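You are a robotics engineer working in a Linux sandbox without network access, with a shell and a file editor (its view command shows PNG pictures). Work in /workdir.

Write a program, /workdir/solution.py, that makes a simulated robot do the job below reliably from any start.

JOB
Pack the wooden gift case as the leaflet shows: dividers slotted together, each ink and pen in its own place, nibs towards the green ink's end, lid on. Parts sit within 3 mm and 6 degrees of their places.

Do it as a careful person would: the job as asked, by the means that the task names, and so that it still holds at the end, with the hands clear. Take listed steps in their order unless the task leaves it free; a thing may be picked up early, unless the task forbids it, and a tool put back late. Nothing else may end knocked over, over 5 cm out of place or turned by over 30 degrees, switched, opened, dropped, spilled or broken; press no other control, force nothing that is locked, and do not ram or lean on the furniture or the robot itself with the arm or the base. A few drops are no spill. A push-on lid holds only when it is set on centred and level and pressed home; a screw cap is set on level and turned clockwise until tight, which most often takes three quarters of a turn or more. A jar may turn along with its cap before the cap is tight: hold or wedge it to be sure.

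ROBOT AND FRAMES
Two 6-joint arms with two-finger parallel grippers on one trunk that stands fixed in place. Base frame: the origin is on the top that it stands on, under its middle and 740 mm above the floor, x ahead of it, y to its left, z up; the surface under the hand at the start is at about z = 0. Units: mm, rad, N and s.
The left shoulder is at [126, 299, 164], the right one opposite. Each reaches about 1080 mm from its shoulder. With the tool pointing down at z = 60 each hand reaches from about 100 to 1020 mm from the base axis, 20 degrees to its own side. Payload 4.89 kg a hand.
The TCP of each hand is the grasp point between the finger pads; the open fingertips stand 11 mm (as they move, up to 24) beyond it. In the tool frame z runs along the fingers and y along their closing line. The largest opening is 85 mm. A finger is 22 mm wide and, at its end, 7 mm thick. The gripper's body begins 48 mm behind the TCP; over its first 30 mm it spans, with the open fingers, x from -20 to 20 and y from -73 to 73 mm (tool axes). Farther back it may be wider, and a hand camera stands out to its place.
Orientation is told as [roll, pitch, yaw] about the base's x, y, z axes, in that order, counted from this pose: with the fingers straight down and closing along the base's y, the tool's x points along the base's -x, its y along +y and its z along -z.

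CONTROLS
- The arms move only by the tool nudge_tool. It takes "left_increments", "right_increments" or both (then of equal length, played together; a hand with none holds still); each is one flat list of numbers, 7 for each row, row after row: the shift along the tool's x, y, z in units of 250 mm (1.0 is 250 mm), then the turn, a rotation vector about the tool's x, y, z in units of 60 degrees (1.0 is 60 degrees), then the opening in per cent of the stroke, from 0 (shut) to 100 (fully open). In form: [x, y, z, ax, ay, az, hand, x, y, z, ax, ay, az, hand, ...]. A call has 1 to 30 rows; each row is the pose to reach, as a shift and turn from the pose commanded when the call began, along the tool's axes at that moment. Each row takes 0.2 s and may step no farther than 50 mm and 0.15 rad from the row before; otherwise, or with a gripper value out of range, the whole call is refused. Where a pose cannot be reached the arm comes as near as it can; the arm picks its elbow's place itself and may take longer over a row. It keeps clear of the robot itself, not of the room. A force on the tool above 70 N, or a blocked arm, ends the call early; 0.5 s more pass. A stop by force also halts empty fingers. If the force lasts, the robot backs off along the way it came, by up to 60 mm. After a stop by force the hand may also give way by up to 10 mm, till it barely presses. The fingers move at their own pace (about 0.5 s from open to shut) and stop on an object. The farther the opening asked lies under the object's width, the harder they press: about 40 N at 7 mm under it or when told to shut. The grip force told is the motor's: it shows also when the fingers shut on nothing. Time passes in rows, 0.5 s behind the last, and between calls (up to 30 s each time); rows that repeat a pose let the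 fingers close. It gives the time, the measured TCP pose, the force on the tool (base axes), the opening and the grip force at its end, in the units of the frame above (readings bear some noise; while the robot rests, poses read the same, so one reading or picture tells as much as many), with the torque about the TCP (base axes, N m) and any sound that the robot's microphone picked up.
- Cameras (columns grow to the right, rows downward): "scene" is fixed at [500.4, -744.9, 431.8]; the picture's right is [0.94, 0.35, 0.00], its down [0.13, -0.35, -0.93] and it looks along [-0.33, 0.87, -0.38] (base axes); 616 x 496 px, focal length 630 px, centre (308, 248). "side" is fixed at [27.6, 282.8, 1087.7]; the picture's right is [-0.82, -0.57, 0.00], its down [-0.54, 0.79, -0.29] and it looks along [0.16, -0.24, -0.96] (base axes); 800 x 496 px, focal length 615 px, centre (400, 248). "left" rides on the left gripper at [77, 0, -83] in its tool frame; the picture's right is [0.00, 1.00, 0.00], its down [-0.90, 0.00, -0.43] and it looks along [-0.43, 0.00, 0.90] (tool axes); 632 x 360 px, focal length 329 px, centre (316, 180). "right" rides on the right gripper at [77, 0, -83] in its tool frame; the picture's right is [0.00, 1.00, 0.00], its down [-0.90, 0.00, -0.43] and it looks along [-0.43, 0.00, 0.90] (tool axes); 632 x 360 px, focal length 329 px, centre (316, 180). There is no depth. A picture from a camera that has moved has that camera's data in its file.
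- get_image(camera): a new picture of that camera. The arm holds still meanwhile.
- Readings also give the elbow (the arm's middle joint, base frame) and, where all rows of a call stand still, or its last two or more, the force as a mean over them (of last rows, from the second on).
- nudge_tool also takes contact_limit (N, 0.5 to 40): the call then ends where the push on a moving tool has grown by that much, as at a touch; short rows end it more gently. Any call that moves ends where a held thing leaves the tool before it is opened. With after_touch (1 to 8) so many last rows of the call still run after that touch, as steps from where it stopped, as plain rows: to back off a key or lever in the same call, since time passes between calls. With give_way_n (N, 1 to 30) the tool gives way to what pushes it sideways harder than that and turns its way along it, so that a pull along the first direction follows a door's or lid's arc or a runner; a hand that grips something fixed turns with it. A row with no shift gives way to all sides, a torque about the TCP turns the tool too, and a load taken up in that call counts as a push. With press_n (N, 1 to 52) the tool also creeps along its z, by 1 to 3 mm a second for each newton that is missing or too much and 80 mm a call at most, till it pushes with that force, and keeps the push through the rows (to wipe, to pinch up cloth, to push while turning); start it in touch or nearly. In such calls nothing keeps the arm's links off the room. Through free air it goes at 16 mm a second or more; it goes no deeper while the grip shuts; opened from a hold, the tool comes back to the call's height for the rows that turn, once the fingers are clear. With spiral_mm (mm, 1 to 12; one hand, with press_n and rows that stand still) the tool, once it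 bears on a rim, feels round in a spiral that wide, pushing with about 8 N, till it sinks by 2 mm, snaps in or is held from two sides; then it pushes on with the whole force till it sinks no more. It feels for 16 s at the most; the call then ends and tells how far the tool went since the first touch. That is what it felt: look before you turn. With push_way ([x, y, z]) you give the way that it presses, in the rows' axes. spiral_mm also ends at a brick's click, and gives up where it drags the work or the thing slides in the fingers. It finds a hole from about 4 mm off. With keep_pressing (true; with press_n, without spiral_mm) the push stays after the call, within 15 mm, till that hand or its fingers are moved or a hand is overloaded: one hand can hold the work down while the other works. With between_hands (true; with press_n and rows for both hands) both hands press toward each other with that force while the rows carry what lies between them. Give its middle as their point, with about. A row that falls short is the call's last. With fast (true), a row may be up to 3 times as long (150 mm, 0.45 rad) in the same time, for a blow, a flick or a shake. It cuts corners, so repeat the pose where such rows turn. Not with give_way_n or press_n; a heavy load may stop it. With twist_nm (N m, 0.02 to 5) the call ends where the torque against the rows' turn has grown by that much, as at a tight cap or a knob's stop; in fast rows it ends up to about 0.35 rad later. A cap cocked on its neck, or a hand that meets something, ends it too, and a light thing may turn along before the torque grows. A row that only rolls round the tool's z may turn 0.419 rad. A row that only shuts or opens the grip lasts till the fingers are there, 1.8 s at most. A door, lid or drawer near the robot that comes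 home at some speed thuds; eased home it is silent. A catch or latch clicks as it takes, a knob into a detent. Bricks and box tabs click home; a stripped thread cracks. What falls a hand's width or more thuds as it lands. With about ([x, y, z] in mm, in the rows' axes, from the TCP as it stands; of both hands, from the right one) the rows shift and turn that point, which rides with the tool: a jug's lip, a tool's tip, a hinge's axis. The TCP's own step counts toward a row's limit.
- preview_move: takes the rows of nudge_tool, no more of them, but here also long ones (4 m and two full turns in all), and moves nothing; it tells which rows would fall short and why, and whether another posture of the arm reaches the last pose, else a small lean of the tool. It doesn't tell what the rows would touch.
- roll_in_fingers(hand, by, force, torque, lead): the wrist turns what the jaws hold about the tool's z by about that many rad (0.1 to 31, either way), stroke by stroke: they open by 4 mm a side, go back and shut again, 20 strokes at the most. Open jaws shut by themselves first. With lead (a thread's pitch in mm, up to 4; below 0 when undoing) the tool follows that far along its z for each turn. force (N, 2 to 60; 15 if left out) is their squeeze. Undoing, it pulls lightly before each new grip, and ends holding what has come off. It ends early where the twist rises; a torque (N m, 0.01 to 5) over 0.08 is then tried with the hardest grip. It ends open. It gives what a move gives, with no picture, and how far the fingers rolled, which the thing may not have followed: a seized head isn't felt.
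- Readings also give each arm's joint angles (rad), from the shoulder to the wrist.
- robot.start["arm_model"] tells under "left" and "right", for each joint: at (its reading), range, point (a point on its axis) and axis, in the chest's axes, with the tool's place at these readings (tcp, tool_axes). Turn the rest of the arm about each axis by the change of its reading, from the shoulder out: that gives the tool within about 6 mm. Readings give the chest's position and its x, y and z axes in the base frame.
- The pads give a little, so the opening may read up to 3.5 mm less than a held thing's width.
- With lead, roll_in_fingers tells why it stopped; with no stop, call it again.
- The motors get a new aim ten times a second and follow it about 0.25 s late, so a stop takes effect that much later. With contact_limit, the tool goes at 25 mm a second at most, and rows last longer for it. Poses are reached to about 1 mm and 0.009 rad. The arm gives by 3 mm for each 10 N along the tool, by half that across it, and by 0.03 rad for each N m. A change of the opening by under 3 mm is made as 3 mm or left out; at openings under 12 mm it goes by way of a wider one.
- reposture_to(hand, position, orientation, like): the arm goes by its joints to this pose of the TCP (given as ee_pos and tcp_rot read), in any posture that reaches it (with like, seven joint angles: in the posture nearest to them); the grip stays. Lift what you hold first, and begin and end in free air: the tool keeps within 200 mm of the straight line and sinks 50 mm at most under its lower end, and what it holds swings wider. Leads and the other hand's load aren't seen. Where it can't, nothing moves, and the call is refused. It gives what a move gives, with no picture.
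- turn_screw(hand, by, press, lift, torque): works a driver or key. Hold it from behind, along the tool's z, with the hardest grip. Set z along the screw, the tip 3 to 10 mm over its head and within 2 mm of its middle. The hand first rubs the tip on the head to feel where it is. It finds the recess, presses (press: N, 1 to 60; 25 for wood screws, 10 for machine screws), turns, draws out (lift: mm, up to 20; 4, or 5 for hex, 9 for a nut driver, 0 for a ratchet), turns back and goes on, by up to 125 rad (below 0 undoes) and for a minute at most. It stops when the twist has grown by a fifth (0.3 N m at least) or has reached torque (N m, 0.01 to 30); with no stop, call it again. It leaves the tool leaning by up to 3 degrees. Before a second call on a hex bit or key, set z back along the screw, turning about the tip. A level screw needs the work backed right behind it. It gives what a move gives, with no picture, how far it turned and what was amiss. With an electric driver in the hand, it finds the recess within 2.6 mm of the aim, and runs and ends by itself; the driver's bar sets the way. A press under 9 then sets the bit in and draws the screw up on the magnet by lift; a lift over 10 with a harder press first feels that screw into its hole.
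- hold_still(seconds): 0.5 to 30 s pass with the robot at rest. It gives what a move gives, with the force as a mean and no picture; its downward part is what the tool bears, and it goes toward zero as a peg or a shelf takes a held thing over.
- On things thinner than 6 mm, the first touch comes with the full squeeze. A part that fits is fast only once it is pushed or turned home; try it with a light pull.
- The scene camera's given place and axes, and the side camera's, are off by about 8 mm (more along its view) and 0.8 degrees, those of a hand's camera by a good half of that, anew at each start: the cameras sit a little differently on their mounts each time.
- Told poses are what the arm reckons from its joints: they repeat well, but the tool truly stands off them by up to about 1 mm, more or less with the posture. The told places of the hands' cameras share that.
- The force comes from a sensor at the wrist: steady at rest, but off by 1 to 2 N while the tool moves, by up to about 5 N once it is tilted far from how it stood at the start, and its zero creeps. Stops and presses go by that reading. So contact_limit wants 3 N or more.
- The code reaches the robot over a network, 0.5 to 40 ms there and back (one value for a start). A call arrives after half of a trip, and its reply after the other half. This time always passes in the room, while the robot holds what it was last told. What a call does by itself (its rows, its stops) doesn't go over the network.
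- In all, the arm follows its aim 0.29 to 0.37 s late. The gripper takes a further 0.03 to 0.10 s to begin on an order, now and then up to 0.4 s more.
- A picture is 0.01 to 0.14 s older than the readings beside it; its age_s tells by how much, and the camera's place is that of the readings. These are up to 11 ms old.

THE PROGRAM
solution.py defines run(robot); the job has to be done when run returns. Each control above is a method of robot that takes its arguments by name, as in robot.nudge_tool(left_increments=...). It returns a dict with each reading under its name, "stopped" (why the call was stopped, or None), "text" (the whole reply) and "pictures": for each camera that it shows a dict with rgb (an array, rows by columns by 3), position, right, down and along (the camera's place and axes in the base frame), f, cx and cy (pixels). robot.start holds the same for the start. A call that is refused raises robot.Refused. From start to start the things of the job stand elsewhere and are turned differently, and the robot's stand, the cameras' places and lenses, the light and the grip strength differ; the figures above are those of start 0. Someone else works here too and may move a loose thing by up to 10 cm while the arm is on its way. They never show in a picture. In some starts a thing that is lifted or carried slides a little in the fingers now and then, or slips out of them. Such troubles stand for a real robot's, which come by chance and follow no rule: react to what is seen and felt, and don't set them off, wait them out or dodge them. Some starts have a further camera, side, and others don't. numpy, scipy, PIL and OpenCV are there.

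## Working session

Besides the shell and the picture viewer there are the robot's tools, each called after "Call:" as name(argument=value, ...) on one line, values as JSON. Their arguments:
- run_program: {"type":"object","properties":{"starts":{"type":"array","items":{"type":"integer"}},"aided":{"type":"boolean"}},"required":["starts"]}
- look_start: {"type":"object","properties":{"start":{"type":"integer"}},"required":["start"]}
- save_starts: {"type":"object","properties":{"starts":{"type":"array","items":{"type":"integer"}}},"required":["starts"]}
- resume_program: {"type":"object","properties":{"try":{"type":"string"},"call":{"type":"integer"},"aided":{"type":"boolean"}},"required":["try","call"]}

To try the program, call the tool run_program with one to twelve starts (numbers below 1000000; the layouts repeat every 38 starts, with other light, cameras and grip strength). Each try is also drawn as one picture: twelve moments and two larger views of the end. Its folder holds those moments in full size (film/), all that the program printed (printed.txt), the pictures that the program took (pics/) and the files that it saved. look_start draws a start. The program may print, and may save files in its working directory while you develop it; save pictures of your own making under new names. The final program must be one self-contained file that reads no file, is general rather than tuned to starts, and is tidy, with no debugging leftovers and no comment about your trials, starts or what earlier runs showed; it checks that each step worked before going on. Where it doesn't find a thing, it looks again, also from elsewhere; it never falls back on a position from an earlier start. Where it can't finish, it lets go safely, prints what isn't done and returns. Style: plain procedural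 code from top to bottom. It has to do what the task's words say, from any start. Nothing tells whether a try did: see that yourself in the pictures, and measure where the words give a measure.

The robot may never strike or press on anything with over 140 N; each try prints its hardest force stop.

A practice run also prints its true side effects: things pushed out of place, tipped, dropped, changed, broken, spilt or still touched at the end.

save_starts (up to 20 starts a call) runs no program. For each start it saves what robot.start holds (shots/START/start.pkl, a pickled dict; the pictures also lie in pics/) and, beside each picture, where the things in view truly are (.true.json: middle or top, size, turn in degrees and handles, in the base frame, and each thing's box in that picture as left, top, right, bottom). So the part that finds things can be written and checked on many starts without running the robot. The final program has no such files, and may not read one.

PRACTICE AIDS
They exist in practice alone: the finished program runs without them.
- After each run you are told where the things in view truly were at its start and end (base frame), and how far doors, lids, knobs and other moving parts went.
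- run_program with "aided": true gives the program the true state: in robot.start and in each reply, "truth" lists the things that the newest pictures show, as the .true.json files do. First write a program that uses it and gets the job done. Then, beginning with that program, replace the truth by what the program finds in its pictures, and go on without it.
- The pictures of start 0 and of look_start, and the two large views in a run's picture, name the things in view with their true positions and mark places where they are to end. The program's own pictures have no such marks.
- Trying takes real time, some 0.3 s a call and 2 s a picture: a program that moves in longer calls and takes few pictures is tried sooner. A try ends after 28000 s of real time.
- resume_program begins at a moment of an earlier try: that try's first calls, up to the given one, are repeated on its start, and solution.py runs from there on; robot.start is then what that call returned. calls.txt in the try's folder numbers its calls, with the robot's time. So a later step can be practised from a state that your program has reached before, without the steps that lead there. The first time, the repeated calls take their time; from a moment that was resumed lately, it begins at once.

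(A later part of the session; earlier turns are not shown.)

Call:
run_program(starts=[77,79,80,81,82,85,86,87,89,91,92,93])

```text
start 77: the program ran to its end; ended at 746 s after 514 calls; force stops 0; side effects: none; picture: runs/032_start77/film.png
truly, at the start (base frame, mm): wooden gift case middle [326.0, -122.0, 18.0], turned 3.0 degrees; long divider middle [365.0, 100.0, 19.0], turned -90.0 degrees; long divider middle [405.0, 100.0, 19.0], turned -90.0 degrees; notched divider middle [245.0, 100.0, 19.0], turned -90.0 degrees; notched divider middle [285.0, 100.0, 19.0], turned -90.0 degrees; notched divider middle [325.0, 100.0, 19.0], turned -90.0 degrees; small red ink bottle middle [173.0, -253.0, 26.0], turned 141.0 degrees; small orange ink bottle middle [321.0, -553.0, 26.0], turned 155.0 degrees; small yellow ink bottle middle [488.0, -148.0, 26.0], turned 112.0 degrees; small green ink bottle middle [179.0, -332.0, 26.0], turned 2.0 degrees; small teal ink bottle middle [517.0, -251.0, 26.0], turned -30.0 degrees; small blue ink bottle middle [134.0, -547.0, 26.0], turned -137.0 degrees; small purple ink bottle middle [282.0, -330.0, 26.0], turned 125.0 degrees; small pink ink bottle middle [176.0, -91.0, 26.0], turned -74.0 degrees; blue gift pen middle [468.0, 140.0, 23.0], turned -90.0 degrees; red gift pen middle [512.0, 140.0, 23.0], turned -90.0 degrees
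truly, at the end (base frame, mm): wooden gift case middle [320.0, -118.0, 18.0], turned 3.0 degrees; long divider middle [322.0, -150.0, 20.0], turned 3.0 degrees; long divider middle [319.0, -86.0, 20.0], turned 3.0 degrees; notched divider middle [276.0, -121.0, 20.0], turned -87.0 degrees; notched divider middle [364.0, -117.0, 20.0], turned -88.0 degrees; notched divider middle [320.0, -119.0, 20.0], turned -87.0 degrees; small red ink bottle middle [251.0, -67.0, 31.0], turned 163.0 degrees; small orange ink bottle middle [295.0, -66.0, 31.0], turned -102.0 degrees; small yellow ink bottle middle [339.0, -64.0, 31.0], turned 135.0 degrees; small green ink bottle middle [383.0, -63.0, 31.0], turned 165.0 degrees; small teal ink bottle middle [257.0, -175.0, 31.0], turned -8.0 degrees; small blue ink bottle middle [300.0, -174.0, 31.0], turned 85.0 degrees; small purple ink bottle middle [344.0, -171.0, 31.0], turned -172.0 degrees; small pink ink bottle middle [388.0, -170.0, 31.0], turned -92.0 degrees; blue gift pen middle [319.0, -107.0, 30.0], turned 3.0 degrees; red gift pen middle [320.0, -131.0, 30.0], turned 2.0 degrees
The case is packed and closed.

start 79: the program ran to its end; ended at 810 s after 542 calls; force stops 0; side effects: none; picture: runs/032_start79/film.png
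truly, at the start (base frame, mm): wooden gift case middle [391.0, 102.0, 18.0], turned -13.0 degrees; long divider middle [365.0, 350.0, 19.0], turned -90.0 degrees; long divider middle [405.0, 350.0, 19.0], turned -90.0 degrees; notched divider middle [245.0, 350.0, 19.0], turned -90.0 degrees; notched divider middle [285.0, 350.0, 19.0], turned -90.0 degrees; notched divider middle [325.0, 350.0, 19.0], turned -90.0 degrees; small red ink bottle middle [283.0, -177.0, 26.0], turned -30.0 degrees; small orange ink bottle middle [195.0, -211.0, 26.0], turned 69.0 degrees; small yellow ink bottle middle [302.0, -340.0, 26.0], turned 146.0 degrees; small green ink bottle middle [102.0, -7.0, 26.0], turned -113.0 degrees; small teal ink bottle middle [275.0, -247.0, 26.0], turned 37.0 degrees; small blue ink bottle middle [403.0, -70.0, 26.0], turned -129.0 degrees; small purple ink bottle middle [123.0, 91.0, 26.0], turned 20.0 degrees; small pink ink bottle middle [204.0, 131.0, 26.0], turned 57.0 degrees; blue gift pen middle [467.0, 361.0, 23.0], turned -95.0 degrees; red gift pen middle [512.0, 390.0, 23.0], turned -90.0 degrees
truly, at the end (base frame, mm): wooden gift case middle [391.0, 121.0, 18.0], turned -13.0 degrees; long divider middle [398.0, 152.0, 20.0], turned 167.0 degrees; long divider middle [383.0, 89.0, 20.0], turned 167.0 degrees; notched divider middle [433.0, 110.0, 20.0], turned 77.0 degrees; notched divider middle [347.0, 131.0, 20.0], turned 77.0 degrees; notched divider middle [391.0, 120.0, 20.0], turned 77.0 degrees; small red ink bottle middle [444.0, 54.0, 31.0], turned 57.0 degrees; small orange ink bottle middle [400.0, 64.0, 31.0], turned 96.0 degrees; small yellow ink bottle middle [357.0, 73.0, 31.0], turned -146.0 degrees; small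 green ink bottle middle [314.0, 83.0, 31.0], turned -168.0 degrees; small teal ink bottle middle [467.0, 158.0, 31.0], turned 65.0 degrees; small blue ink bottle middle [424.0, 169.0, 31.0], turned -102.0 degrees; small purple ink bottle middle [381.0, 178.0, 31.0], turned -33.0 degrees; small pink ink bottle middle [338.0, 189.0, 31.0], turned 4.0 degrees; blue gift pen middle [388.0, 109.0, 30.0], turned 165.0 degrees; red gift pen middle [394.0, 133.0, 30.0], turned 167.0 degrees
green ink: it is not where it was seen before
The case is packed and closed.

start 80: the program ran to its end; ended at 847 s after 552 calls; force stops 0; side effects: none; picture: runs/032_start80/film.png
truly, at the start (base frame, mm): wooden gift case middle [333.0, 62.0, 18.0], turned 168.0 degrees; long divider middle [365.0, 300.0, 19.0], turned -90.0 degrees; long divider middle [405.0, 300.0, 19.0], turned -90.0 degrees; notched divider middle [245.0, 300.0, 19.0], turned -90.0 degrees; notched divider middle [285.0, 300.0, 19.0], turned -90.0 degrees; notched divider middle [325.0, 300.0, 19.0], turned -90.0 degrees; small red ink bottle middle [159.0, -282.0, 26.0], turned 85.0 degrees; small orange ink bottle middle [236.0, -253.0, 26.0], turned -107.0 degrees; small yellow ink bottle middle [429.0, -415.0, 26.0], turned 67.0 degrees; small green ink bottle middle [318.0, -130.0, 26.0], turned -13.0 degrees; small teal ink bottle middle [229.0, -474.0, 26.0], turned -154.0 degrees; small blue ink bottle middle [153.0, -3.0, 26.0], turned 177.0 degrees; small purple ink bottle middle [475.0, -80.0, 26.0], turned -11.0 degrees; small pink ink bottle middle [235.0, -344.0, 26.0], turned -174.0 degrees; blue gift pen middle [468.0, 340.0, 23.0], turned -90.0 degrees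; red gift pen middle [512.0, 340.0, 23.0], turned -90.0 degrees
truly, at the end (base frame, mm): wooden gift case middle [333.0, 74.0, 18.0], turned 167.0 degrees; long divider middle [340.0, 105.0, 20.0], turned 167.0 degrees; long divider middle [326.0, 42.0, 20.0], turned 167.0 degrees; notched divider middle [376.0, 64.0, 20.0], turned 77.0 degrees; notched divider middle [290.0, 83.0, 20.0], turned -103.0 degrees; notched divider middle [333.0, 73.0, 20.0], turned 77.0 degrees; small red ink bottle middle [385.0, 5.0, 31.0], turned 153.0 degrees; small orange ink bottle middle [342.0, 15.0, 31.0], turned -40.0 degrees; small yellow ink bottle middle [299.0, 24.0, 31.0], turned 133.0 degrees; small green ink bottle middle [257.0, 35.0, 31.0], turned 15.0 degrees; small teal ink bottle middle [409.0, 111.0, 31.0], turned -127.0 degrees; small blue ink bottle middle [366.0, 121.0, 31.0], turned 62.0 degrees; small purple ink bottle middle [323.0, 130.0, 31.0], turned 15.0 degrees; small pink ink bottle middle [282.0, 140.0, 31.0], turned 54.0 degrees; blue gift pen middle [331.0, 60.0, 30.0], turned 176.0 degrees; red gift pen middle [336.0, 85.0, 30.0], turned 164.0 degrees
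The case is packed and closed.

start 81: the program ran to its end; ended at 760 s after 531 calls; force stops 0; side effects: none; picture: runs/032_start81/film.png
truly, at the start (base frame, mm): wooden gift case middle [430.0, 47.0, 18.0], turned 0.0 degrees; long divider middle [365.0, 350.0, 19.0], turned -90.0 degrees; long divider middle [405.0, 350.0, 19.0], turned -90.0 degrees; notched divider middle [245.0, 350.0, 19.0], turned -90.0 degrees; notched divider middle [285.0, 350.0, 19.0], turned -90.0 degrees; notched divider middle [325.0, 350.0, 19.0], turned -90.0 degrees; small red ink bottle middle [186.0, -310.0, 26.0], turned 130.0 degrees; small orange ink bottle middle [184.0, -152.0, 26.0], turned -12.0 degrees; small yellow ink bottle middle [398.0, -368.0, 26.0], turned 60.0 degrees; small green ink bottle middle [93.0, 63.0, 26.0], turned -114.0 degrees; small teal ink bottle middle [276.0, -220.0, 26.0], turned 57.0 degrees; small blue ink bottle middle [309.0, -76.0, 26.0], turned -175.0 degrees; small purple ink bottle middle [283.0, 34.0, 26.0], turned 43.0 degrees; small pink ink bottle middle [176.0, -8.0, 26.0], turned -161.0 degrees; blue gift pen middle [468.0, 390.0, 23.0], turned -90.0 degrees; red gift pen middle [512.0, 390.0, 23.0], turned -90.0 degrees
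truly, at the end (base frame, mm): wooden gift case middle [424.0, 65.0, 18.0], turned -1.0 degrees; long divider middle [424.0, 34.0, 20.0], turned 179.0 degrees; long divider middle [425.0, 97.0, 20.0], turned 179.0 degrees; notched divider middle [380.0, 66.0, 20.0], turned 90.0 degrees; notched divider middle [469.0, 65.0, 20.0], turned 89.0 degrees; notched divider middle [424.0, 66.0, 20.0], turned 89.0 degrees; small red ink bottle middle [359.0, 120.0, 31.0], turned -71.0 degrees; small orange ink bottle middle [403.0, 120.0, 31.0], turned -13.0 degrees; small yellow ink bottle middle [446.0, 120.0, 31.0], turned 111.0 degrees; small green ink bottle middle [490.0, 120.0, 31.0], turned 65.0 degrees; small teal ink bottle middle [358.0, 12.0, 31.0], turned 76.0 degrees; small purple ink bottle middle [446.0, 11.0, 31.0], turned 43.0 degrees; small pink ink bottle middle [489.0, 12.0, 31.0], turned -161.0 degrees; blue gift pen middle [424.0, 78.0, 30.0], turned -2.0 degrees; red gift pen middle [424.0, 53.0, 30.0], turned 17.0 degrees; window lid middle [424.0, 66.0, 56.0], turned 179.0 degrees
yellow ink: it is not where it was seen before
The case is packed and closed.

start 82: the program ran to its end; ended at 839 s after 549 calls; force stops 0; side effects: none; picture: runs/032_start82/film.png
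truly, at the start (base frame, mm): wooden gift case middle [126.0, 176.0, 18.0], turned -74.0 degrees; long divider middle [365.0, 400.0, 19.0], turned -90.0 degrees; long divider middle [405.0, 400.0, 19.0], turned -90.0 degrees; notched divider middle [245.0, 400.0, 19.0], turned -90.0 degrees; notched divider middle [285.0, 400.0, 19.0], turned -90.0 degrees; notched divider middle [325.0, 400.0, 19.0], turned -90.0 degrees; small red ink bottle middle [279.0, 195.0, 26.0], turned 137.0 degrees; small orange ink bottle middle [108.0, -250.0, 26.0], turned 17.0 degrees; small yellow ink bottle middle [412.0, 199.0, 26.0], turned 130.0 degrees; small green ink bottle middle [285.0, 56.0, 26.0], turned 140.0 degrees; small teal ink bottle middle [174.0, -166.0, 26.0], turned 102.0 degrees; small blue ink bottle middle [209.0, -10.0, 26.0], turned 9.0 degrees; small purple ink bottle middle [296.0, -132.0, 26.0], turned -86.0 degrees; small pink ink bottle middle [316.0, -11.0, 26.0], turned 155.0 degrees; blue gift pen middle [468.0, 440.0, 23.0], turned -90.0 degrees; red gift pen middle [512.0, 439.0, 23.0], turned -77.0 degrees
truly, at the end (base frame, mm): wooden gift case middle [134.0, 175.0, 18.0], turned -74.0 degrees; long divider middle [165.0, 184.0, 20.0], turned -74.0 degrees; long divider middle [103.0, 166.0, 20.0], turned -74.0 degrees; notched divider middle [122.0, 218.0, 20.0], turned -164.0 degrees; notched divider middle [134.0, 175.0, 20.0], turned 16.0 degrees; small red ink bottle middle [99.0, 97.0, 31.0], turned 63.0 degrees; small orange ink bottle middle [87.0, 139.0, 31.0], turned 63.0 degrees; small yellow ink bottle middle [76.0, 182.0, 31.0], turned 137.0 degrees; small green ink bottle middle [63.0, 223.0, 31.0], turned 66.0 degrees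; small teal ink bottle middle [203.0, 127.0, 31.0], turned 129.0 degrees; small blue ink bottle middle [192.0, 169.0, 31.0], turned 16.0 degrees; small purple ink bottle middle [179.0, 212.0, 31.0], turned -40.0 degrees; small pink ink bottle middle [168.0, 254.0, 31.0], turned -175.0 degrees; blue gift pen middle [122.0, 171.0, 30.0], turned 107.0 degrees; red gift pen middle [147.0, 177.0, 30.0], turned 105.0 degrees; window lid middle [134.0, 176.0, 56.0], turned 106.0 degrees
teal ink: it is not where it was seen before
The case is packed and closed.

start 85: the program ran to its end; ended at 725 s after 508 calls; force stops 0; side effects: none; picture: runs/032_start85/film.png
truly, at the start (base frame, mm): wooden gift case middle [422.0, 52.0, 18.0], turned -173.0 degrees; long divider middle [365.0, 300.0, 19.0], turned -90.0 degrees; long divider middle [405.0, 300.0, 19.0], turned -90.0 degrees; notched divider middle [245.0, 300.0, 19.0], turned -90.0 degrees; notched divider middle [285.0, 300.0, 19.0], turned -90.0 degrees; notched divider middle [325.0, 300.0, 19.0], turned -90.0 degrees; small red ink bottle middle [279.0, -258.0, 26.0], turned -90.0 degrees; small orange ink bottle middle [416.0, -185.0, 26.0], turned 61.0 degrees; small yellow ink bottle middle [159.0, 52.0, 26.0], turned -165.0 degrees; small green ink bottle middle [227.0, 59.0, 26.0], turned 44.0 degrees; small teal ink bottle middle [394.0, -104.0, 26.0], turned 172.0 degrees; small blue ink bottle middle [194.0, -326.0, 26.0], turned 103.0 degrees; small purple ink bottle middle [172.0, -157.0, 26.0], turned -59.0 degrees; small pink ink bottle middle [469.0, -82.0, 26.0], turned 92.0 degrees; blue gift pen middle [468.0, 340.0, 23.0], turned -90.0 degrees; red gift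 pen middle [511.0, 357.0, 23.0], turned -136.0 degrees
truly, at the end (base frame, mm): wooden gift case middle [420.0, 55.0, 18.0], turned -174.0 degrees; long divider middle [424.0, 24.0, 20.0], turned -173.0 degrees; long divider middle [417.0, 87.0, 20.0], turned -173.0 degrees; notched divider middle [376.0, 51.0, 20.0], turned 97.0 degrees; notched divider middle [464.0, 60.0, 20.0], turned -84.0 degrees; notched divider middle [420.0, 56.0, 20.0], turned 97.0 degrees; small red ink bottle middle [348.0, 100.0, 31.0], turned -44.0 degrees; small orange ink bottle middle [392.0, 106.0, 31.0], turned 81.0 degrees; small yellow ink bottle middle [436.0, 111.0, 31.0], turned -179.0 degrees; small green ink bottle middle [480.0, 116.0, 31.0], turned 31.0 degrees; small blue ink bottle middle [404.0, -2.0, 31.0], turned -91.0 degrees; small purple ink bottle middle [448.0, 3.0, 31.0], turned -72.0 degrees; small pink ink bottle middle [492.0, 8.0, 31.0], turned 99.0 degrees; blue gift pen middle [418.0, 67.0, 30.0], turned 0.0 degrees; red gift pen middle [420.0, 43.0, 30.0], turned -9.0 degrees; window lid middle [420.0, 55.0, 56.0], turned 7.0 degrees
The case is packed and closed.

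start 86: the program ran to its end; ended at 813 s after 554 calls; force stops 0; side effects: none; picture: runs/032_start86/film.png
truly, at the start (base frame, mm): wooden gift case middle [271.0, -24.0, 18.0], turned 173.0 degrees; long divider middle [365.0, 200.0, 19.0], turned -90.0 degrees; long divider middle [405.0, 200.0, 19.0], turned -90.0 degrees; notched divider middle [245.0, 200.0, 19.0], turned -90.0 degrees; notched divider middle [285.0, 200.0, 19.0], turned -90.0 degrees; notched divider middle [325.0, 200.0, 19.0], turned -90.0 degrees; small red ink bottle middle [275.0, -181.0, 26.0], turned -7.0 degrees; small orange ink bottle middle [78.0, -204.0, 26.0], turned 145.0 degrees; small yellow ink bottle middle [132.0, -280.0, 26.0], turned -148.0 degrees; small green ink bottle middle [469.0, -172.0, 26.0], turned -115.0 degrees; small teal ink bottle middle [232.0, -465.0, 26.0], turned -60.0 degrees; small blue ink bottle middle [232.0, -399.0, 26.0], turned -98.0 degrees; small purple ink bottle middle [334.0, -228.0, 26.0], turned -8.0 degrees; small pink ink bottle middle [200.0, -334.0, 26.0], turned -13.0 degrees; blue gift pen middle [466.0, 256.0, 23.0], turned -93.0 degrees; red gift pen middle [514.0, 266.0, 23.0], turned 84.0 degrees
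truly, at the end (base frame, mm): wooden gift case middle [264.0, -18.0, 18.0], turned 173.0 degrees; long divider middle [268.0, 13.0, 20.0], turned -7.0 degrees; long divider middle [260.0, -50.0, 20.0], turned -7.0 degrees; notched divider middle [307.0, -24.0, 20.0], turned -97.0 degrees; notched divider middle [219.0, -12.0, 20.0], turned -97.0 degrees; notched divider middle [264.0, -19.0, 20.0], turned -97.0 degrees; small red ink bottle middle [322.0, -80.0, 31.0], turned 5.0 degrees; small orange ink bottle middle [279.0, -75.0, 31.0], turned 78.0 degrees; small yellow ink bottle middle [236.0, -70.0, 31.0], turned 165.0 degrees; small green ink bottle middle [191.0, -63.0, 31.0], turned -82.0 degrees; small teal ink bottle middle [335.0, 27.0, 31.0], turned -27.0 degrees; small blue ink bottle middle [292.0, 32.0, 31.0], turned -86.0 degrees; small purple ink bottle middle [248.0, 38.0, 31.0], turned 24.0 degrees; small pink ink bottle middle [204.0, 43.0, 31.0], turned -160.0 degrees; blue gift pen middle [263.0, -31.0, 30.0], turned 172.0 degrees; red gift pen middle [266.0, -6.0, 30.0], turned 161.0 degrees
The case is packed and closed.

start 87: the program ran to its end; ended at 748 s after 518 calls; force stops 0; side effects: none; picture: runs/032_start87/film.png
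truly, at the start (base frame, mm): wooden gift case middle [329.0, -15.0, 18.0], turned -165.0 degrees; long divider middle [365.0, 200.0, 19.0], turned -90.0 degrees; long divider middle [405.0, 200.0, 19.0], turned -90.0 degrees; notched divider middle [245.0, 200.0, 19.0], turned -90.0 degrees; notched divider middle [285.0, 200.0, 19.0], turned -90.0 degrees; notched divider middle [325.0, 200.0, 19.0], turned -90.0 degrees; small red ink bottle middle [188.0, -175.0, 26.0], turned 16.0 degrees; small orange ink bottle middle [280.0, -177.0, 26.0], turned -110.0 degrees; small yellow ink bottle middle [482.0, -100.0, 26.0], turned 99.0 degrees; small green ink bottle middle [347.0, -215.0, 26.0], turned 91.0 degrees; small teal ink bottle middle [440.0, -287.0, 26.0], turned 59.0 degrees; small blue ink bottle middle [306.0, -463.0, 26.0], turned 98.0 degrees; small purple ink bottle middle [122.0, 2.0, 26.0], turned 83.0 degrees; small pink ink bottle middle [131.0, -288.0, 26.0], turned 160.0 degrees; blue gift pen middle [466.0, 255.0, 23.0], turned -92.0 degrees; red gift pen middle [512.0, 240.0, 23.0], turned -90.0 degrees
truly, at the end (base frame, mm): wooden gift case middle [323.0, -10.0, 18.0], turned -170.0 degrees; long divider middle [329.0, -41.0, 20.0], turned 10.0 degrees; long divider middle [317.0, 22.0, 20.0], turned 10.0 degrees; notched divider middle [280.0, -18.0, 20.0], turned -80.0 degrees; notched divider middle [366.0, -2.0, 20.0], turned -80.0 degrees; notched divider middle [323.0, -10.0, 20.0], turned -80.0 degrees; small red ink bottle middle [249.0, 31.0, 31.0], turned 27.0 degrees; small orange ink bottle middle [292.0, 39.0, 31.0], turned -39.0 degrees; small yellow ink bottle middle [335.0, 47.0, 31.0], turned 110.0 degrees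; small green ink bottle middle [379.0, 56.0, 31.0], turned 121.0 degrees; small teal ink bottle middle [267.0, -75.0, 31.0], turned 89.0 degrees; small blue ink bottle middle [310.0, -67.0, 31.0], turned 168.0 degrees; small purple ink bottle middle [354.0, -58.0, 31.0], turned -67.0 degrees; small pink ink bottle middle [398.0, -51.0, 31.0], turned -70.0 degrees; blue gift pen middle [320.0, 2.0, 30.0], turned 20.0 degrees; red gift pen middle [324.0, -22.0, 30.0], turned 10.0 degrees
The case is packed and closed.

start 89: the program ran to its end; ended at 807 s after 526 calls; force stops 0; side effects: none; picture: runs/032_start89/film.png
truly, at the start (base frame, mm): wooden gift case middle [324.0, 19.0, 18.0], turned 89.0 degrees; long divider middle [365.0, 300.0, 19.0], turned -90.0 degrees; long divider middle [405.0, 300.0, 19.0], turned -90.0 degrees; notched divider middle [245.0, 300.0, 19.0], turned -90.0 degrees; notched divider middle [285.0, 300.0, 19.0], turned -90.0 degrees; notched divider middle [325.0, 300.0, 19.0], turned -90.0 degrees; small red ink bottle middle [161.0, -205.0, 26.0], turned -11.0 degrees; small orange ink bottle middle [245.0, -181.0, 26.0], turned -114.0 degrees; small yellow ink bottle middle [309.0, -355.0, 26.0], turned 60.0 degrees; small green ink bottle middle [198.0, -291.0, 26.0], turned 8.0 degrees; small teal ink bottle middle [581.0, -219.0, 26.0], turned 60.0 degrees; small blue ink bottle middle [113.0, -265.0, 26.0], turned 175.0 degrees; small purple ink bottle middle [482.0, -103.0, 26.0], turned 90.0 degrees; small pink ink bottle middle [433.0, -164.0, 26.0], turned -160.0 degrees; blue gift pen middle [468.0, 340.0, 23.0], turned -90.0 degrees; red gift pen middle [511.0, 337.0, 23.0], turned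 -87.0 degrees
truly, at the end (base frame, mm): wooden gift case middle [315.0, 26.0, 18.0], turned 88.0 degrees; long divider middle [347.0, 25.0, 20.0], turned 88.0 degrees; long divider middle [283.0, 26.0, 20.0], turned 88.0 degrees; notched divider middle [314.0, -18.0, 20.0], turned 179.0 degrees; notched divider middle [316.0, 70.0, 20.0], turned -2.0 degrees; notched divider middle [315.0, 25.0, 20.0], turned 178.0 degrees; small red ink bottle middle [260.0, -39.0, 31.0], turned -2.0 degrees; small orange ink bottle middle [260.0, 5.0, 31.0], turned -106.0 degrees; small yellow ink bottle middle [262.0, 49.0, 31.0], turned 127.0 degrees; small green ink bottle middle [262.0, 93.0, 31.0], turned -164.0 degrees; small teal ink bottle middle [368.0, -42.0, 31.0], turned 48.0 degrees; small blue ink bottle middle [369.0, 2.0, 31.0], turned -16.0 degrees; small purple ink bottle middle [370.0, 46.0, 31.0], turned 119.0 degrees; small pink ink bottle middle [371.0, 90.0, 31.0], turned -132.0 degrees; blue gift pen middle [302.0, 26.0, 30.0], turned 84.0 degrees; red gift pen middle [327.0, 25.0, 30.0], turned 90.0 degrees
The case is packed and closed.

start 91: the program ran to its end; ended at 965 s after 643 calls; force stops 0; side effects: none; picture: runs/032_start91/film.png
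truly, at the start (base frame, mm): wooden gift case middle [199.0, 75.0, 18.0], turned -57.0 degrees; long divider middle [365.0, 300.0, 19.0], turned -90.0 degrees; long divider middle [405.0, 300.0, 19.0], turned -90.0 degrees; notched divider middle [245.0, 300.0, 19.0], turned -90.0 degrees; notched divider middle [285.0, 300.0, 19.0], turned -90.0 degrees; notched divider middle [325.0, 300.0, 19.0], turned -90.0 degrees; small red ink bottle middle [357.0, -262.0, 26.0], turned 53.0 degrees; small orange ink bottle middle [498.0, -400.0, 26.0], turned 113.0 degrees; small yellow ink bottle middle [487.0, -27.0, 26.0], turned 174.0 degrees; small green ink bottle middle [428.0, 31.0, 26.0], turned -83.0 degrees; small teal ink bottle middle [275.0, -127.0, 26.0], turned -39.0 degrees; small blue ink bottle middle [143.0, -260.0, 26.0], turned 158.0 degrees; small purple ink bottle middle [223.0, -297.0, 26.0], turned 25.0 degrees; small pink ink bottle middle [493.0, 47.0, 26.0], turned 73.0 degrees; blue gift pen middle [469.0, 359.0, 23.0], turned -88.0 degrees; red gift pen middle [512.0, 340.0, 23.0], turned -90.0 degrees
truly, at the end (base frame, mm): wooden gift case middle [204.0, 74.0, 18.0], turned -56.0 degrees; long divider middle [230.0, 92.0, 20.0], turned 124.0 degrees; long divider middle [177.0, 56.0, 20.0], turned 125.0 degrees; notched divider middle [228.0, 37.0, 20.0], turned 34.0 degrees; notched divider middle [178.0, 110.0, 20.0], turned 34.0 degrees; notched divider middle [203.0, 74.0, 20.0], turned -146.0 degrees; small red ink bottle middle [197.0, -11.0, 31.0], turned 1.0 degrees; small orange ink bottle middle [172.0, 24.0, 31.0], turned -162.0 degrees; small yellow ink bottle middle [147.0, 60.0, 31.0], turned -148.0 degrees; small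 green ink bottle middle [122.0, 98.0, 31.0], turned -39.0 degrees; small teal ink bottle middle [286.0, 50.0, 31.0], turned -34.0 degrees; small blue ink bottle middle [262.0, 87.0, 31.0], turned -18.0 degrees; small purple ink bottle middle [237.0, 123.0, 31.0], turned -150.0 degrees; small pink ink bottle middle [211.0, 159.0, 31.0], turned 97.0 degrees; blue gift pen middle [194.0, 66.0, 30.0], turned 125.0 degrees; red gift pen middle [214.0, 79.0, 30.0], turned 110.0 degrees
red pen: it slipped out of the fingers
red pen: the pen rest is not where it was
red ink: it slipped out of the fingers
red ink: it slipped out of the fingers
orange ink: it slipped out of the fingers
orange ink: it is not where it was seen before
The case is packed and closed.

start 92: the program ran to its end; ended at 803 s after 534 calls; force stops 0; side effects: none; picture: runs/032_start92/film.png
truly, at the start (base frame, mm): wooden gift case middle [381.0, 31.0, 18.0], turned -178.0 degrees; long divider middle [365.0, 300.0, 19.0], turned -90.0 degrees; long divider middle [405.0, 300.0, 19.0], turned -90.0 degrees; notched divider middle [245.0, 300.0, 19.0], turned -90.0 degrees; notched divider middle [285.0, 300.0, 19.0], turned -90.0 degrees; notched divider middle [325.0, 300.0, 19.0], turned -90.0 degrees; small red ink bottle middle [222.0, -378.0, 26.0], turned -30.0 degrees; small orange ink bottle middle [309.0, -460.0, 26.0], turned -20.0 degrees; small yellow ink bottle middle [110.0, 81.0, 26.0], turned -165.0 degrees; small green ink bottle middle [179.0, 61.0, 26.0], turned -142.0 degrees; small teal ink bottle middle [233.0, -221.0, 26.0], turned -57.0 degrees; small blue ink bottle middle [194.0, -33.0, 26.0], turned 151.0 degrees; small purple ink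 bottle middle [185.0, -127.0, 26.0], turned 49.0 degrees; small pink ink bottle middle [250.0, -140.0, 26.0], turned 10.0 degrees; blue gift pen middle [468.0, 340.0, 23.0], turned -90.0 degrees; red gift pen middle [512.0, 340.0, 23.0], turned -90.0 degrees
truly, at the end (base frame, mm): wooden gift case middle [376.0, 33.0, 18.0], turned -178.0 degrees; long divider middle [377.0, 1.0, 20.0], turned -178.0 degrees; long divider middle [375.0, 65.0, 20.0], turned -178.0 degrees; notched divider middle [332.0, 31.0, 20.0], turned 92.0 degrees; notched divider middle [420.0, 34.0, 20.0], turned -88.0 degrees; notched divider middle [376.0, 33.0, 20.0], turned 92.0 degrees; small red ink bottle middle [309.0, 84.0, 31.0], turned 172.0 degrees; small orange ink bottle middle [353.0, 85.0, 31.0], turned 62.0 degrees; small yellow ink bottle middle [396.0, 87.0, 31.0], turned -162.0 degrees; small green ink bottle middle [440.0, 89.0, 31.0], turned -159.0 degrees; small teal ink bottle middle [312.0, -24.0, 31.0], turned -35.0 degrees; small blue ink bottle middle [356.0, -22.0, 31.0], turned 133.0 degrees; small purple ink bottle middle [400.0, -21.0, 31.0], turned 51.0 degrees; small pink ink bottle middle [443.0, -20.0, 31.0], turned 12.0 degrees; blue gift pen middle [375.0, 44.0, 30.0], turned 4.0 degrees; red gift pen middle [376.0, 21.0, 30.0], turned -3.0 degrees
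yellow ink: it is not where it was seen before
The case is packed and closed.

start 93: the program ran to its end; ended at 875 s after 585 calls; force stops 0; side effects: none; picture: runs/032_start93/film.png
truly, at the start (base frame, mm): wooden gift case middle [396.0, 45.0, 18.0], turned -140.0 degrees; long divider middle [365.0, 300.0, 19.0], turned -90.0 degrees; long divider middle [405.0, 300.0, 19.0], turned -90.0 degrees; notched divider middle [245.0, 300.0, 19.0], turned -90.0 degrees; notched divider middle [285.0, 300.0, 19.0], turned -90.0 degrees; notched divider middle [325.0, 300.0, 19.0], turned -90.0 degrees; small red ink bottle middle [282.0, -269.0, 26.0], turned -36.0 degrees; small orange ink bottle middle [82.0, -58.0, 26.0], turned 153.0 degrees; small yellow ink bottle middle [280.0, -450.0, 26.0], turned -47.0 degrees; small green ink bottle middle [369.0, -401.0, 26.0], turned 4.0 degrees; small blue ink bottle middle [183.0, -265.0, 26.0], turned -140.0 degrees; small purple ink bottle middle [207.0, -133.0, 26.0], turned -56.0 degrees; small pink ink bottle middle [396.0, -117.0, 26.0], turned 169.0 degrees; blue gift pen middle [467.0, 366.0, 23.0], turned 88.0 degrees; red gift pen middle [512.0, 362.0, 23.0], turned 63.0 degrees; window lid middle [448.0, -248.0, 27.0], turned -5.0 degrees
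truly, at the end (base frame, mm): wooden gift case middle [385.0, 42.0, 18.0], turned -141.0 degrees; long divider middle [405.0, 17.0, 20.0], turned -141.0 degrees; long divider middle [365.0, 67.0, 20.0], turned -141.0 degrees; notched divider middle [351.0, 14.0, 20.0], turned -51.0 degrees; notched divider middle [419.0, 70.0, 20.0], turned -51.0 degrees; notched divider middle [385.0, 42.0, 20.0], turned 129.0 degrees; small red ink bottle middle [299.0, 41.0, 31.0], turned 4.0 degrees; small orange ink bottle middle [334.0, 69.0, 31.0], turned 72.0 degrees; small yellow ink bottle middle [369.0, 98.0, 31.0], turned 29.0 degrees; small green ink bottle middle [402.0, 125.0, 31.0], turned 64.0 degrees; small blue ink bottle middle [402.0, -14.0, 31.0], turned 24.0 degrees; small purple ink bottle middle [437.0, 13.0, 31.0], turned -57.0 degrees; blue gift pen middle [377.0, 51.0, 30.0], turned 38.0 degrees; red gift pen middle [392.0, 32.0, 30.0], turned 36.0 degrees; window lid middle [386.0, 42.0, 56.0], turned 39.0 degrees
notched divider 3: it slipped out of the fingers
yellow ink: it is not where it was seen before
The case is packed and closed.
```

```bash
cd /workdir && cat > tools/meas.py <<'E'
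import sys,numpy as np
# line: start | case x y yaw | longs x y yaw;... | notched | inks (8, '-' if unlisted) | pens x y yaw | lid
def R(a): a=np.radians(a); return np.array([[np.cos(a),-np.sin(a)],[np.sin(a),np.cos(a)]])
for l in sys.stdin:
    if not l.strip(): continue
    p=l.split('|'); g=lambda s:[None if t.strip()=='-' else np.array(t.split(),float) for t in s.split(';') if t.strip()]
    c=g(p[1])[0]; L,N,I,P=map(g,p[2:6]); lid=g(p[6]) if len(p)>6 else []
    seats=np.array([[(-66,-22,22,66)[k%4],54 if k<4 else -54] for k in range(8)])
    yaw=min((c[2],c[2]+180),key=lambda y:np.linalg.norm((I[3]-c[:2])@R(y)-seats[3]))
    loc=lambda q:(q[:2]-c[:2])@R(yaw); w=lambda a,per=180:abs((a+per/2)%per-per/2)
    dl=max(min(np.linalg.norm(loc(q)-[0,y]) for y in(32,-32)) for q in L); dn=max(min(np.linalg.norm(loc(q)-[x,0]) for x in(0,44,-44)) for q in N)
    da=max([w(q[2]-yaw) for q in L]+[w(q[2]-yaw-90) for q in N])
    di=max(np.linalg.norm(loc(q)-s) for q,s in zip(I,seats) if q is not None)
    dp=[np.linalg.norm(loc(q)-[0,y]) for q,y in zip(P,(12.5,-12.5))]
    print(p[0],f'dividers {max(dl,dn):.1f}mm {da:.0f}deg  inks {di:.1f}  pens {dp[0]:.1f} {dp[1]:.1f}',[loc(q).round(1).tolist() for q in P],'told yaw off',[round(w(q[2]-yaw,360)) for q in P],*(f'lid {np.linalg.norm(loc(q)):.1f}mm {w(q[2]-yaw):.0f}deg' for q in lid))
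E
python3 tools/meas.py <<'E'
77|320 -118 3|322 -150 3;319 -86 3|276 -121 -87;364 -117 -88;320 -119 -87|251 -67;295 -66;339 -64;383 -63;257 -175;300 -174;344 -171;388 -170|319 -107 3;320 -131 2
79|391 121 -13|398 152 167;383 89 167|433 110 77;347 131 77;391 120 77|444 54;400 64;357 73;314 83;467 158;424 169;381 178;338 189|388 109 165;394 133 167
80|333 74 167|340 105 167;326 42 167|376 64 77;290 83 -103;333 73 77|385 5;342 15;299 24;257 35;409 111;366 121;323 130;282 140|331 60 176;336 85 164
81|424 65 -1|424 34 179;425 97 179|380 66 90;469 65 89;424 66 89|359 120;403 120;446 120;490 120;358 12;-;446 11;489 12|424 78 -2;424 53 17|424 66 179
82|134 175 -74|165 184 -74;103 166 -74|122 218 -164;134 175 16|99 97;87 139;76 182;63 223;203 127;192 169;179 212;168 254|122 171 107;147 177 105|134 176 106
85|420 55 -174|424 24 -173;417 87 -173|376 51 97;464 60 -84;420 56 97|348 100;392 106;436 111;480 116;-;404 -2;448 3;492 8|418 67 0;420 43 -9|420 55 7
86|264 -18 173|268 13 -7;260 -50 -7|307 -24 -97;219 -12 -97;264 -19 -97|322 -80;279 -75;236 -70;191 -63;335 27;292 32;248 38;204 43|263 -31 172;266 -6 161
87|323 -10 -170|329 -41 10;317 22 10|280 -18 -80;366 -2 -80;323 -10 -80|249 31;292 39;335 47;379 56;267 -75;310 -67;354 -58;398 -51|320 2 20;324 -22 10
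89|315 26 88|347 25 88;283 26 88|314 -18 179;316 70 -2;315 25 178|260 -39;260 5;262 49;262 93;368 -42;369 2;370 46;371 90|302 26 84;327 25 90
91|204 74 -56|230 92 124;177 56 125|228 37 34;178 110 34;203 74 -146|197 -11;172 24;147 60;122 98;286 50;262 87;237 123;211 159|194 66 125;214 79 110
92|376 33 -178|377 1 -178;375 65 -178|332 31 92;420 34 -88;376 33 92|309 84;353 85;396 87;440 89;312 -24;356 -22;400 -21;443 -20|375 44 4;376 21 -3
93|385 42 -141|405 17 -141;365 67 -141|351 14 -51;419 70 -51;385 42 129|299 41;334 69;369 98;402 125;-;402 -14;437 13;-|377 51 38;392 32 36|386 42 39
E
cat > /tmp/v2.py <<'E'
import glob,os,sys,cv2,numpy as np
ims=[]
for d in sorted(glob.glob(f'/workdir/runs/{sys.argv[1]}_start*'),key=lambda d:int(d.split('start')[1])):
    F=sorted((f for f in glob.glob(d+'/pics/*.png')),key=lambda f:int(os.path.basename(f).split('_')[0]))
    im=cv2.imread(F[-3])[:330,150:480]; im=cv2.resize(im,None,fx=1.45,fy=1.45,interpolation=cv2.INTER_CUBIC)
    cv2.putText(im,d.split('_')[-1],(4,18),0,.6,(0,255,255),2); ims.append(im)
while len(ims)%4: ims.append(ims[0]*0)
cv2.imwrite('/workdir/view/v2.png',np.vstack([np.hstack(ims[i:i+4]) for i in range(0,len(ims),4)]))
E
python3 /tmp/v2.py 032; ls runs/032_start91/film
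```

```text
77 dividers 1.3mm 1deg  inks 2.4  pens 1.5 0.8 [[-0.4, 11.0], [-0.7, -13.0]] told yaw off [0, 1]
79 dividers 1.4mm 0deg  inks 1.0  pens 0.3 0.3 [[0.2, 12.4], [-0.2, -12.4]] told yaw off [2, 0]
80 dividers 1.0mm 0deg  inks 2.4  pens 2.0 1.2 [[-1.2, 14.1], [-0.4, -11.4]] told yaw off [9, 3]
81 dividers 1.3mm 1deg  inks 2.4  pens 0.5 0.5 [[-0.2, 13.0], [0.2, -12.0]] told yaw off [1, 18] lid 1.0mm 0deg
82 dividers 0.7mm 0deg  inks 1.3  pens 0.6 1.7 [[-0.5, 12.6], [-1.7, -13.0]] told yaw off [1, 1] lid 1.0mm 0deg
85 dividers 1.1mm 1deg  inks 1.9  pens 0.8 1.4 [[-0.7, 12.1], [-1.3, -11.9]] told yaw off [6, 15] lid 0.0mm 1deg
86 dividers 1.5mm 0deg  inks 1.2  pens 0.8 0.6 [[-0.6, 13.0], [-0.5, -12.2]] told yaw off [1, 12]
87 dividers 0.7mm 0deg  inks 1.4  pens 0.9 1.2 [[-0.9, 12.3], [-1.1, -12.0]] told yaw off [10, 0]
89 dividers 1.1mm 1deg  inks 1.6  pens 0.7 0.7 [[-0.5, 13.0], [-0.6, -12.0]] told yaw off [4, 2]
91 dividers 1.5mm 1deg  inks 2.0  pens 1.1 2.0 [[-1.0, 12.8], [-1.4, -11.1]] told yaw off [1, 14]
92 dividers 0.5mm 0deg  inks 1.6  pens 1.6 0.7 [[-0.6, 11.0], [-0.4, -12.0]] told yaw off [2, 5]
93 dividers 0.4mm 0deg  inks 1.6  pens 0.7 0.9 [[-0.6, 12.0], [-0.9, -12.2]] told yaw off [1, 3] lid 1.0mm 0deg
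00_0s.png
01_37s.png
02_77s.png
03_115s.png
04_165s.png
05_233s.png
06_327s.png
07_451s.png
08_623s.png
09_732s.png
10_860s.png
11_965s.png
```

View /workdir/view/v2.png

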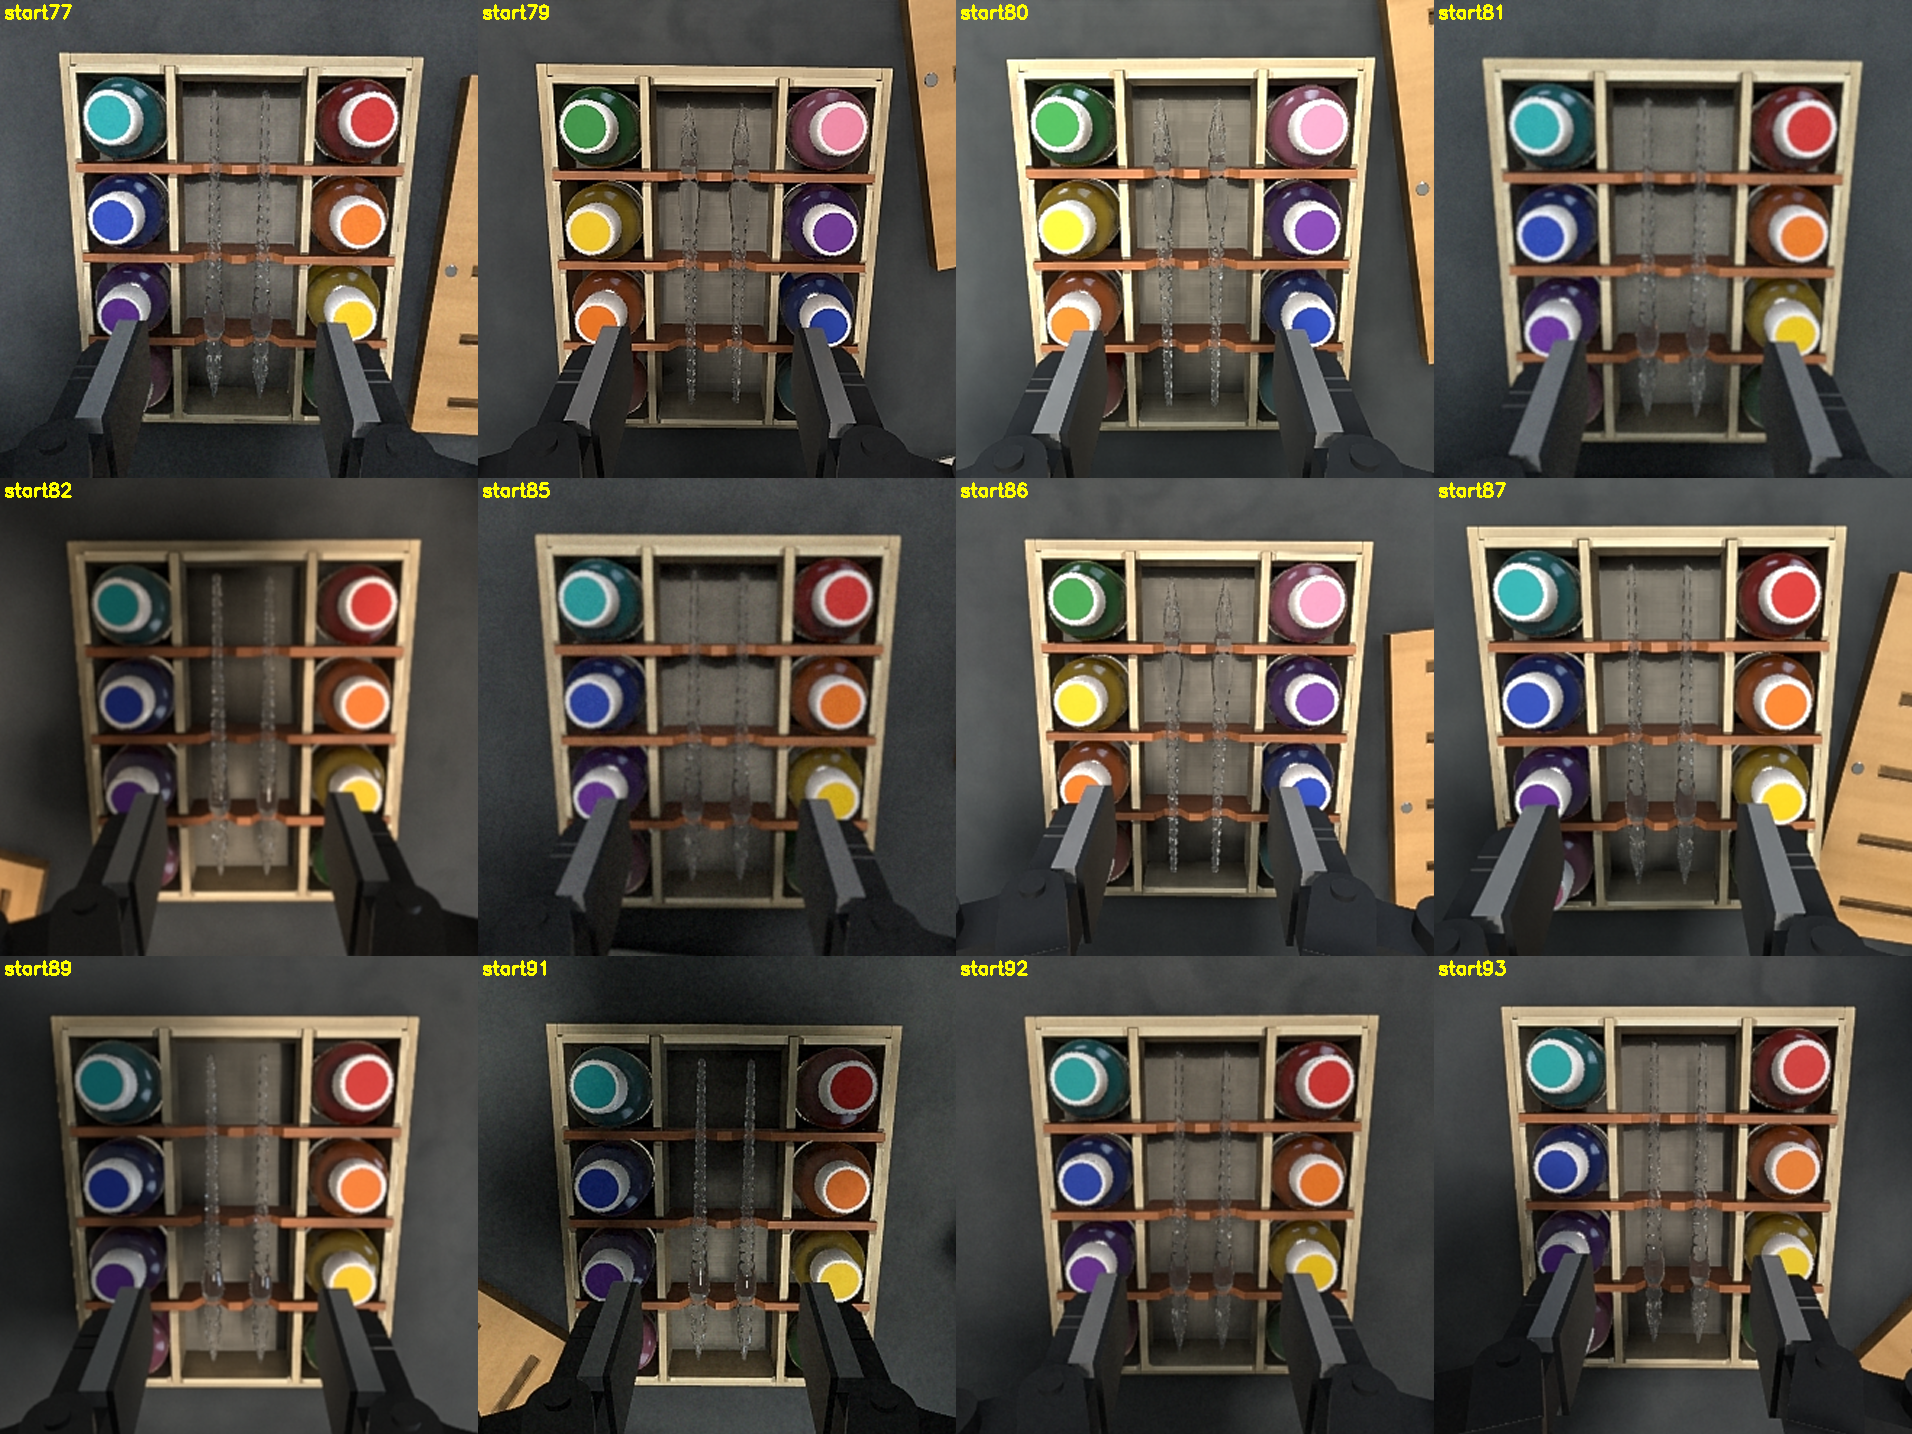

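```bash
cd /workdir && md5sum solution.py && ls runs | tail -15 && ls runs/032_start77 runs/032_start77/film && cat /tmp/v2.py | head -40
```

```text
714042a48748e9f3668bd9325b44bd09  solution.py
029_start71
030_start71
031_start40
032_start77
032_start79
032_start80
032_start81
032_start82
032_start85
032_start86
032_start87
032_start89
032_start91
032_start92
032_start93
runs/032_start77:
calls.txt
film
film.png
pics
printed.txt
solution.py

runs/032_start77/film:
00_0s.png
01_28s.png
02_72s.png
03_97s.png
04_127s.png
05_182s.png
06_228s.png
07_320s.png
08_399s.png
09_493s.png
10_674s.png
11_746s.png
import glob,os,sys,cv2,numpy as np
ims=[]
for d in sorted(glob.glob(f'/workdir/runs/{sys.argv[1]}_start*'),key=lambda d:int(d.split('start')[1])):
    F=sorted((f for f in glob.glob(d+'/pics/*.png')),key=lambda f:int(os.path.basename(f).split('_')[0]))
    im=cv2.imread(F[-3])[:330,150:480]; im=cv2.resize(im,None,fx=1.45,fy=1.45,interpolation=cv2.INTER_CUBIC)
    cv2.putText(im,d.split('_')[-1],(4,18),0,.6,(0,255,255),2); ims.append(im)
while len(ims)%4: ims.append(ims[0]*0)
cv2.imwrite('/workdir/view/v2.png',np.vstack([np.hstack(ims[i:i+4]) for i in range(0,len(ims),4)]))
```

```bash
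cd /workdir && cat > /tmp/v3.py <<'E'
import glob,os,sys,cv2,numpy as np
ims=[]
for d in sorted(glob.glob(f'/workdir/runs/{sys.argv[1]}_start*'),key=lambda d:int(d.split('start')[1])):
    F=sorted(glob.glob(d+'/film/*.png'))
    im=cv2.imread(F[-1]); print(d,im.shape,os.path.basename(F[-1]))
    im=cv2.resize(im,(500,int(500*im.shape[0]/im.shape[1])),interpolation=cv2.INTER_AREA)
    cv2.putText(im,d.split('_')[-1],(4,18),0,.6,(0,255,255),2); ims.append(im)
h=max(i.shape[0] for i in ims)
ims=[np.pad(i,((0,h-i.shape[0]),(0,0),(0,0))) for i in ims]
while len(ims)%4: ims.append(ims[0]*0)
cv2.imwrite('/workdir/view/v3.png',np.vstack([np.hstack(ims[i:i+4]) for i in range(0,len(ims),4)]))
E
python3 /tmp/v3.py 032
```

```text
/workdir/runs/032_start77 (400, 640, 3) 11_746s.png
/workdir/runs/032_start79 (400, 640, 3) 11_810s.png
/workdir/runs/032_start80 (400, 640, 3) 11_847s.png
/workdir/runs/032_start81 (400, 640, 3) 11_760s.png
/workdir/runs/032_start82 (400, 640, 3) 11_839s.png
/workdir/runs/032_start85 (400, 640, 3) 11_725s.png
/workdir/runs/032_start86 (400, 640, 3) 11_813s.png
/workdir/runs/032_start87 (400, 640, 3) 11_748s.png
/workdir/runs/032_start89 (400, 640, 3) 11_807s.png
/workdir/runs/032_start91 (400, 640, 3) 11_965s.png
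/workdir/runs/032_start92 (400, 640, 3) 11_803s.png
/workdir/runs/032_start93 (400, 640, 3) 11_875s.png
```

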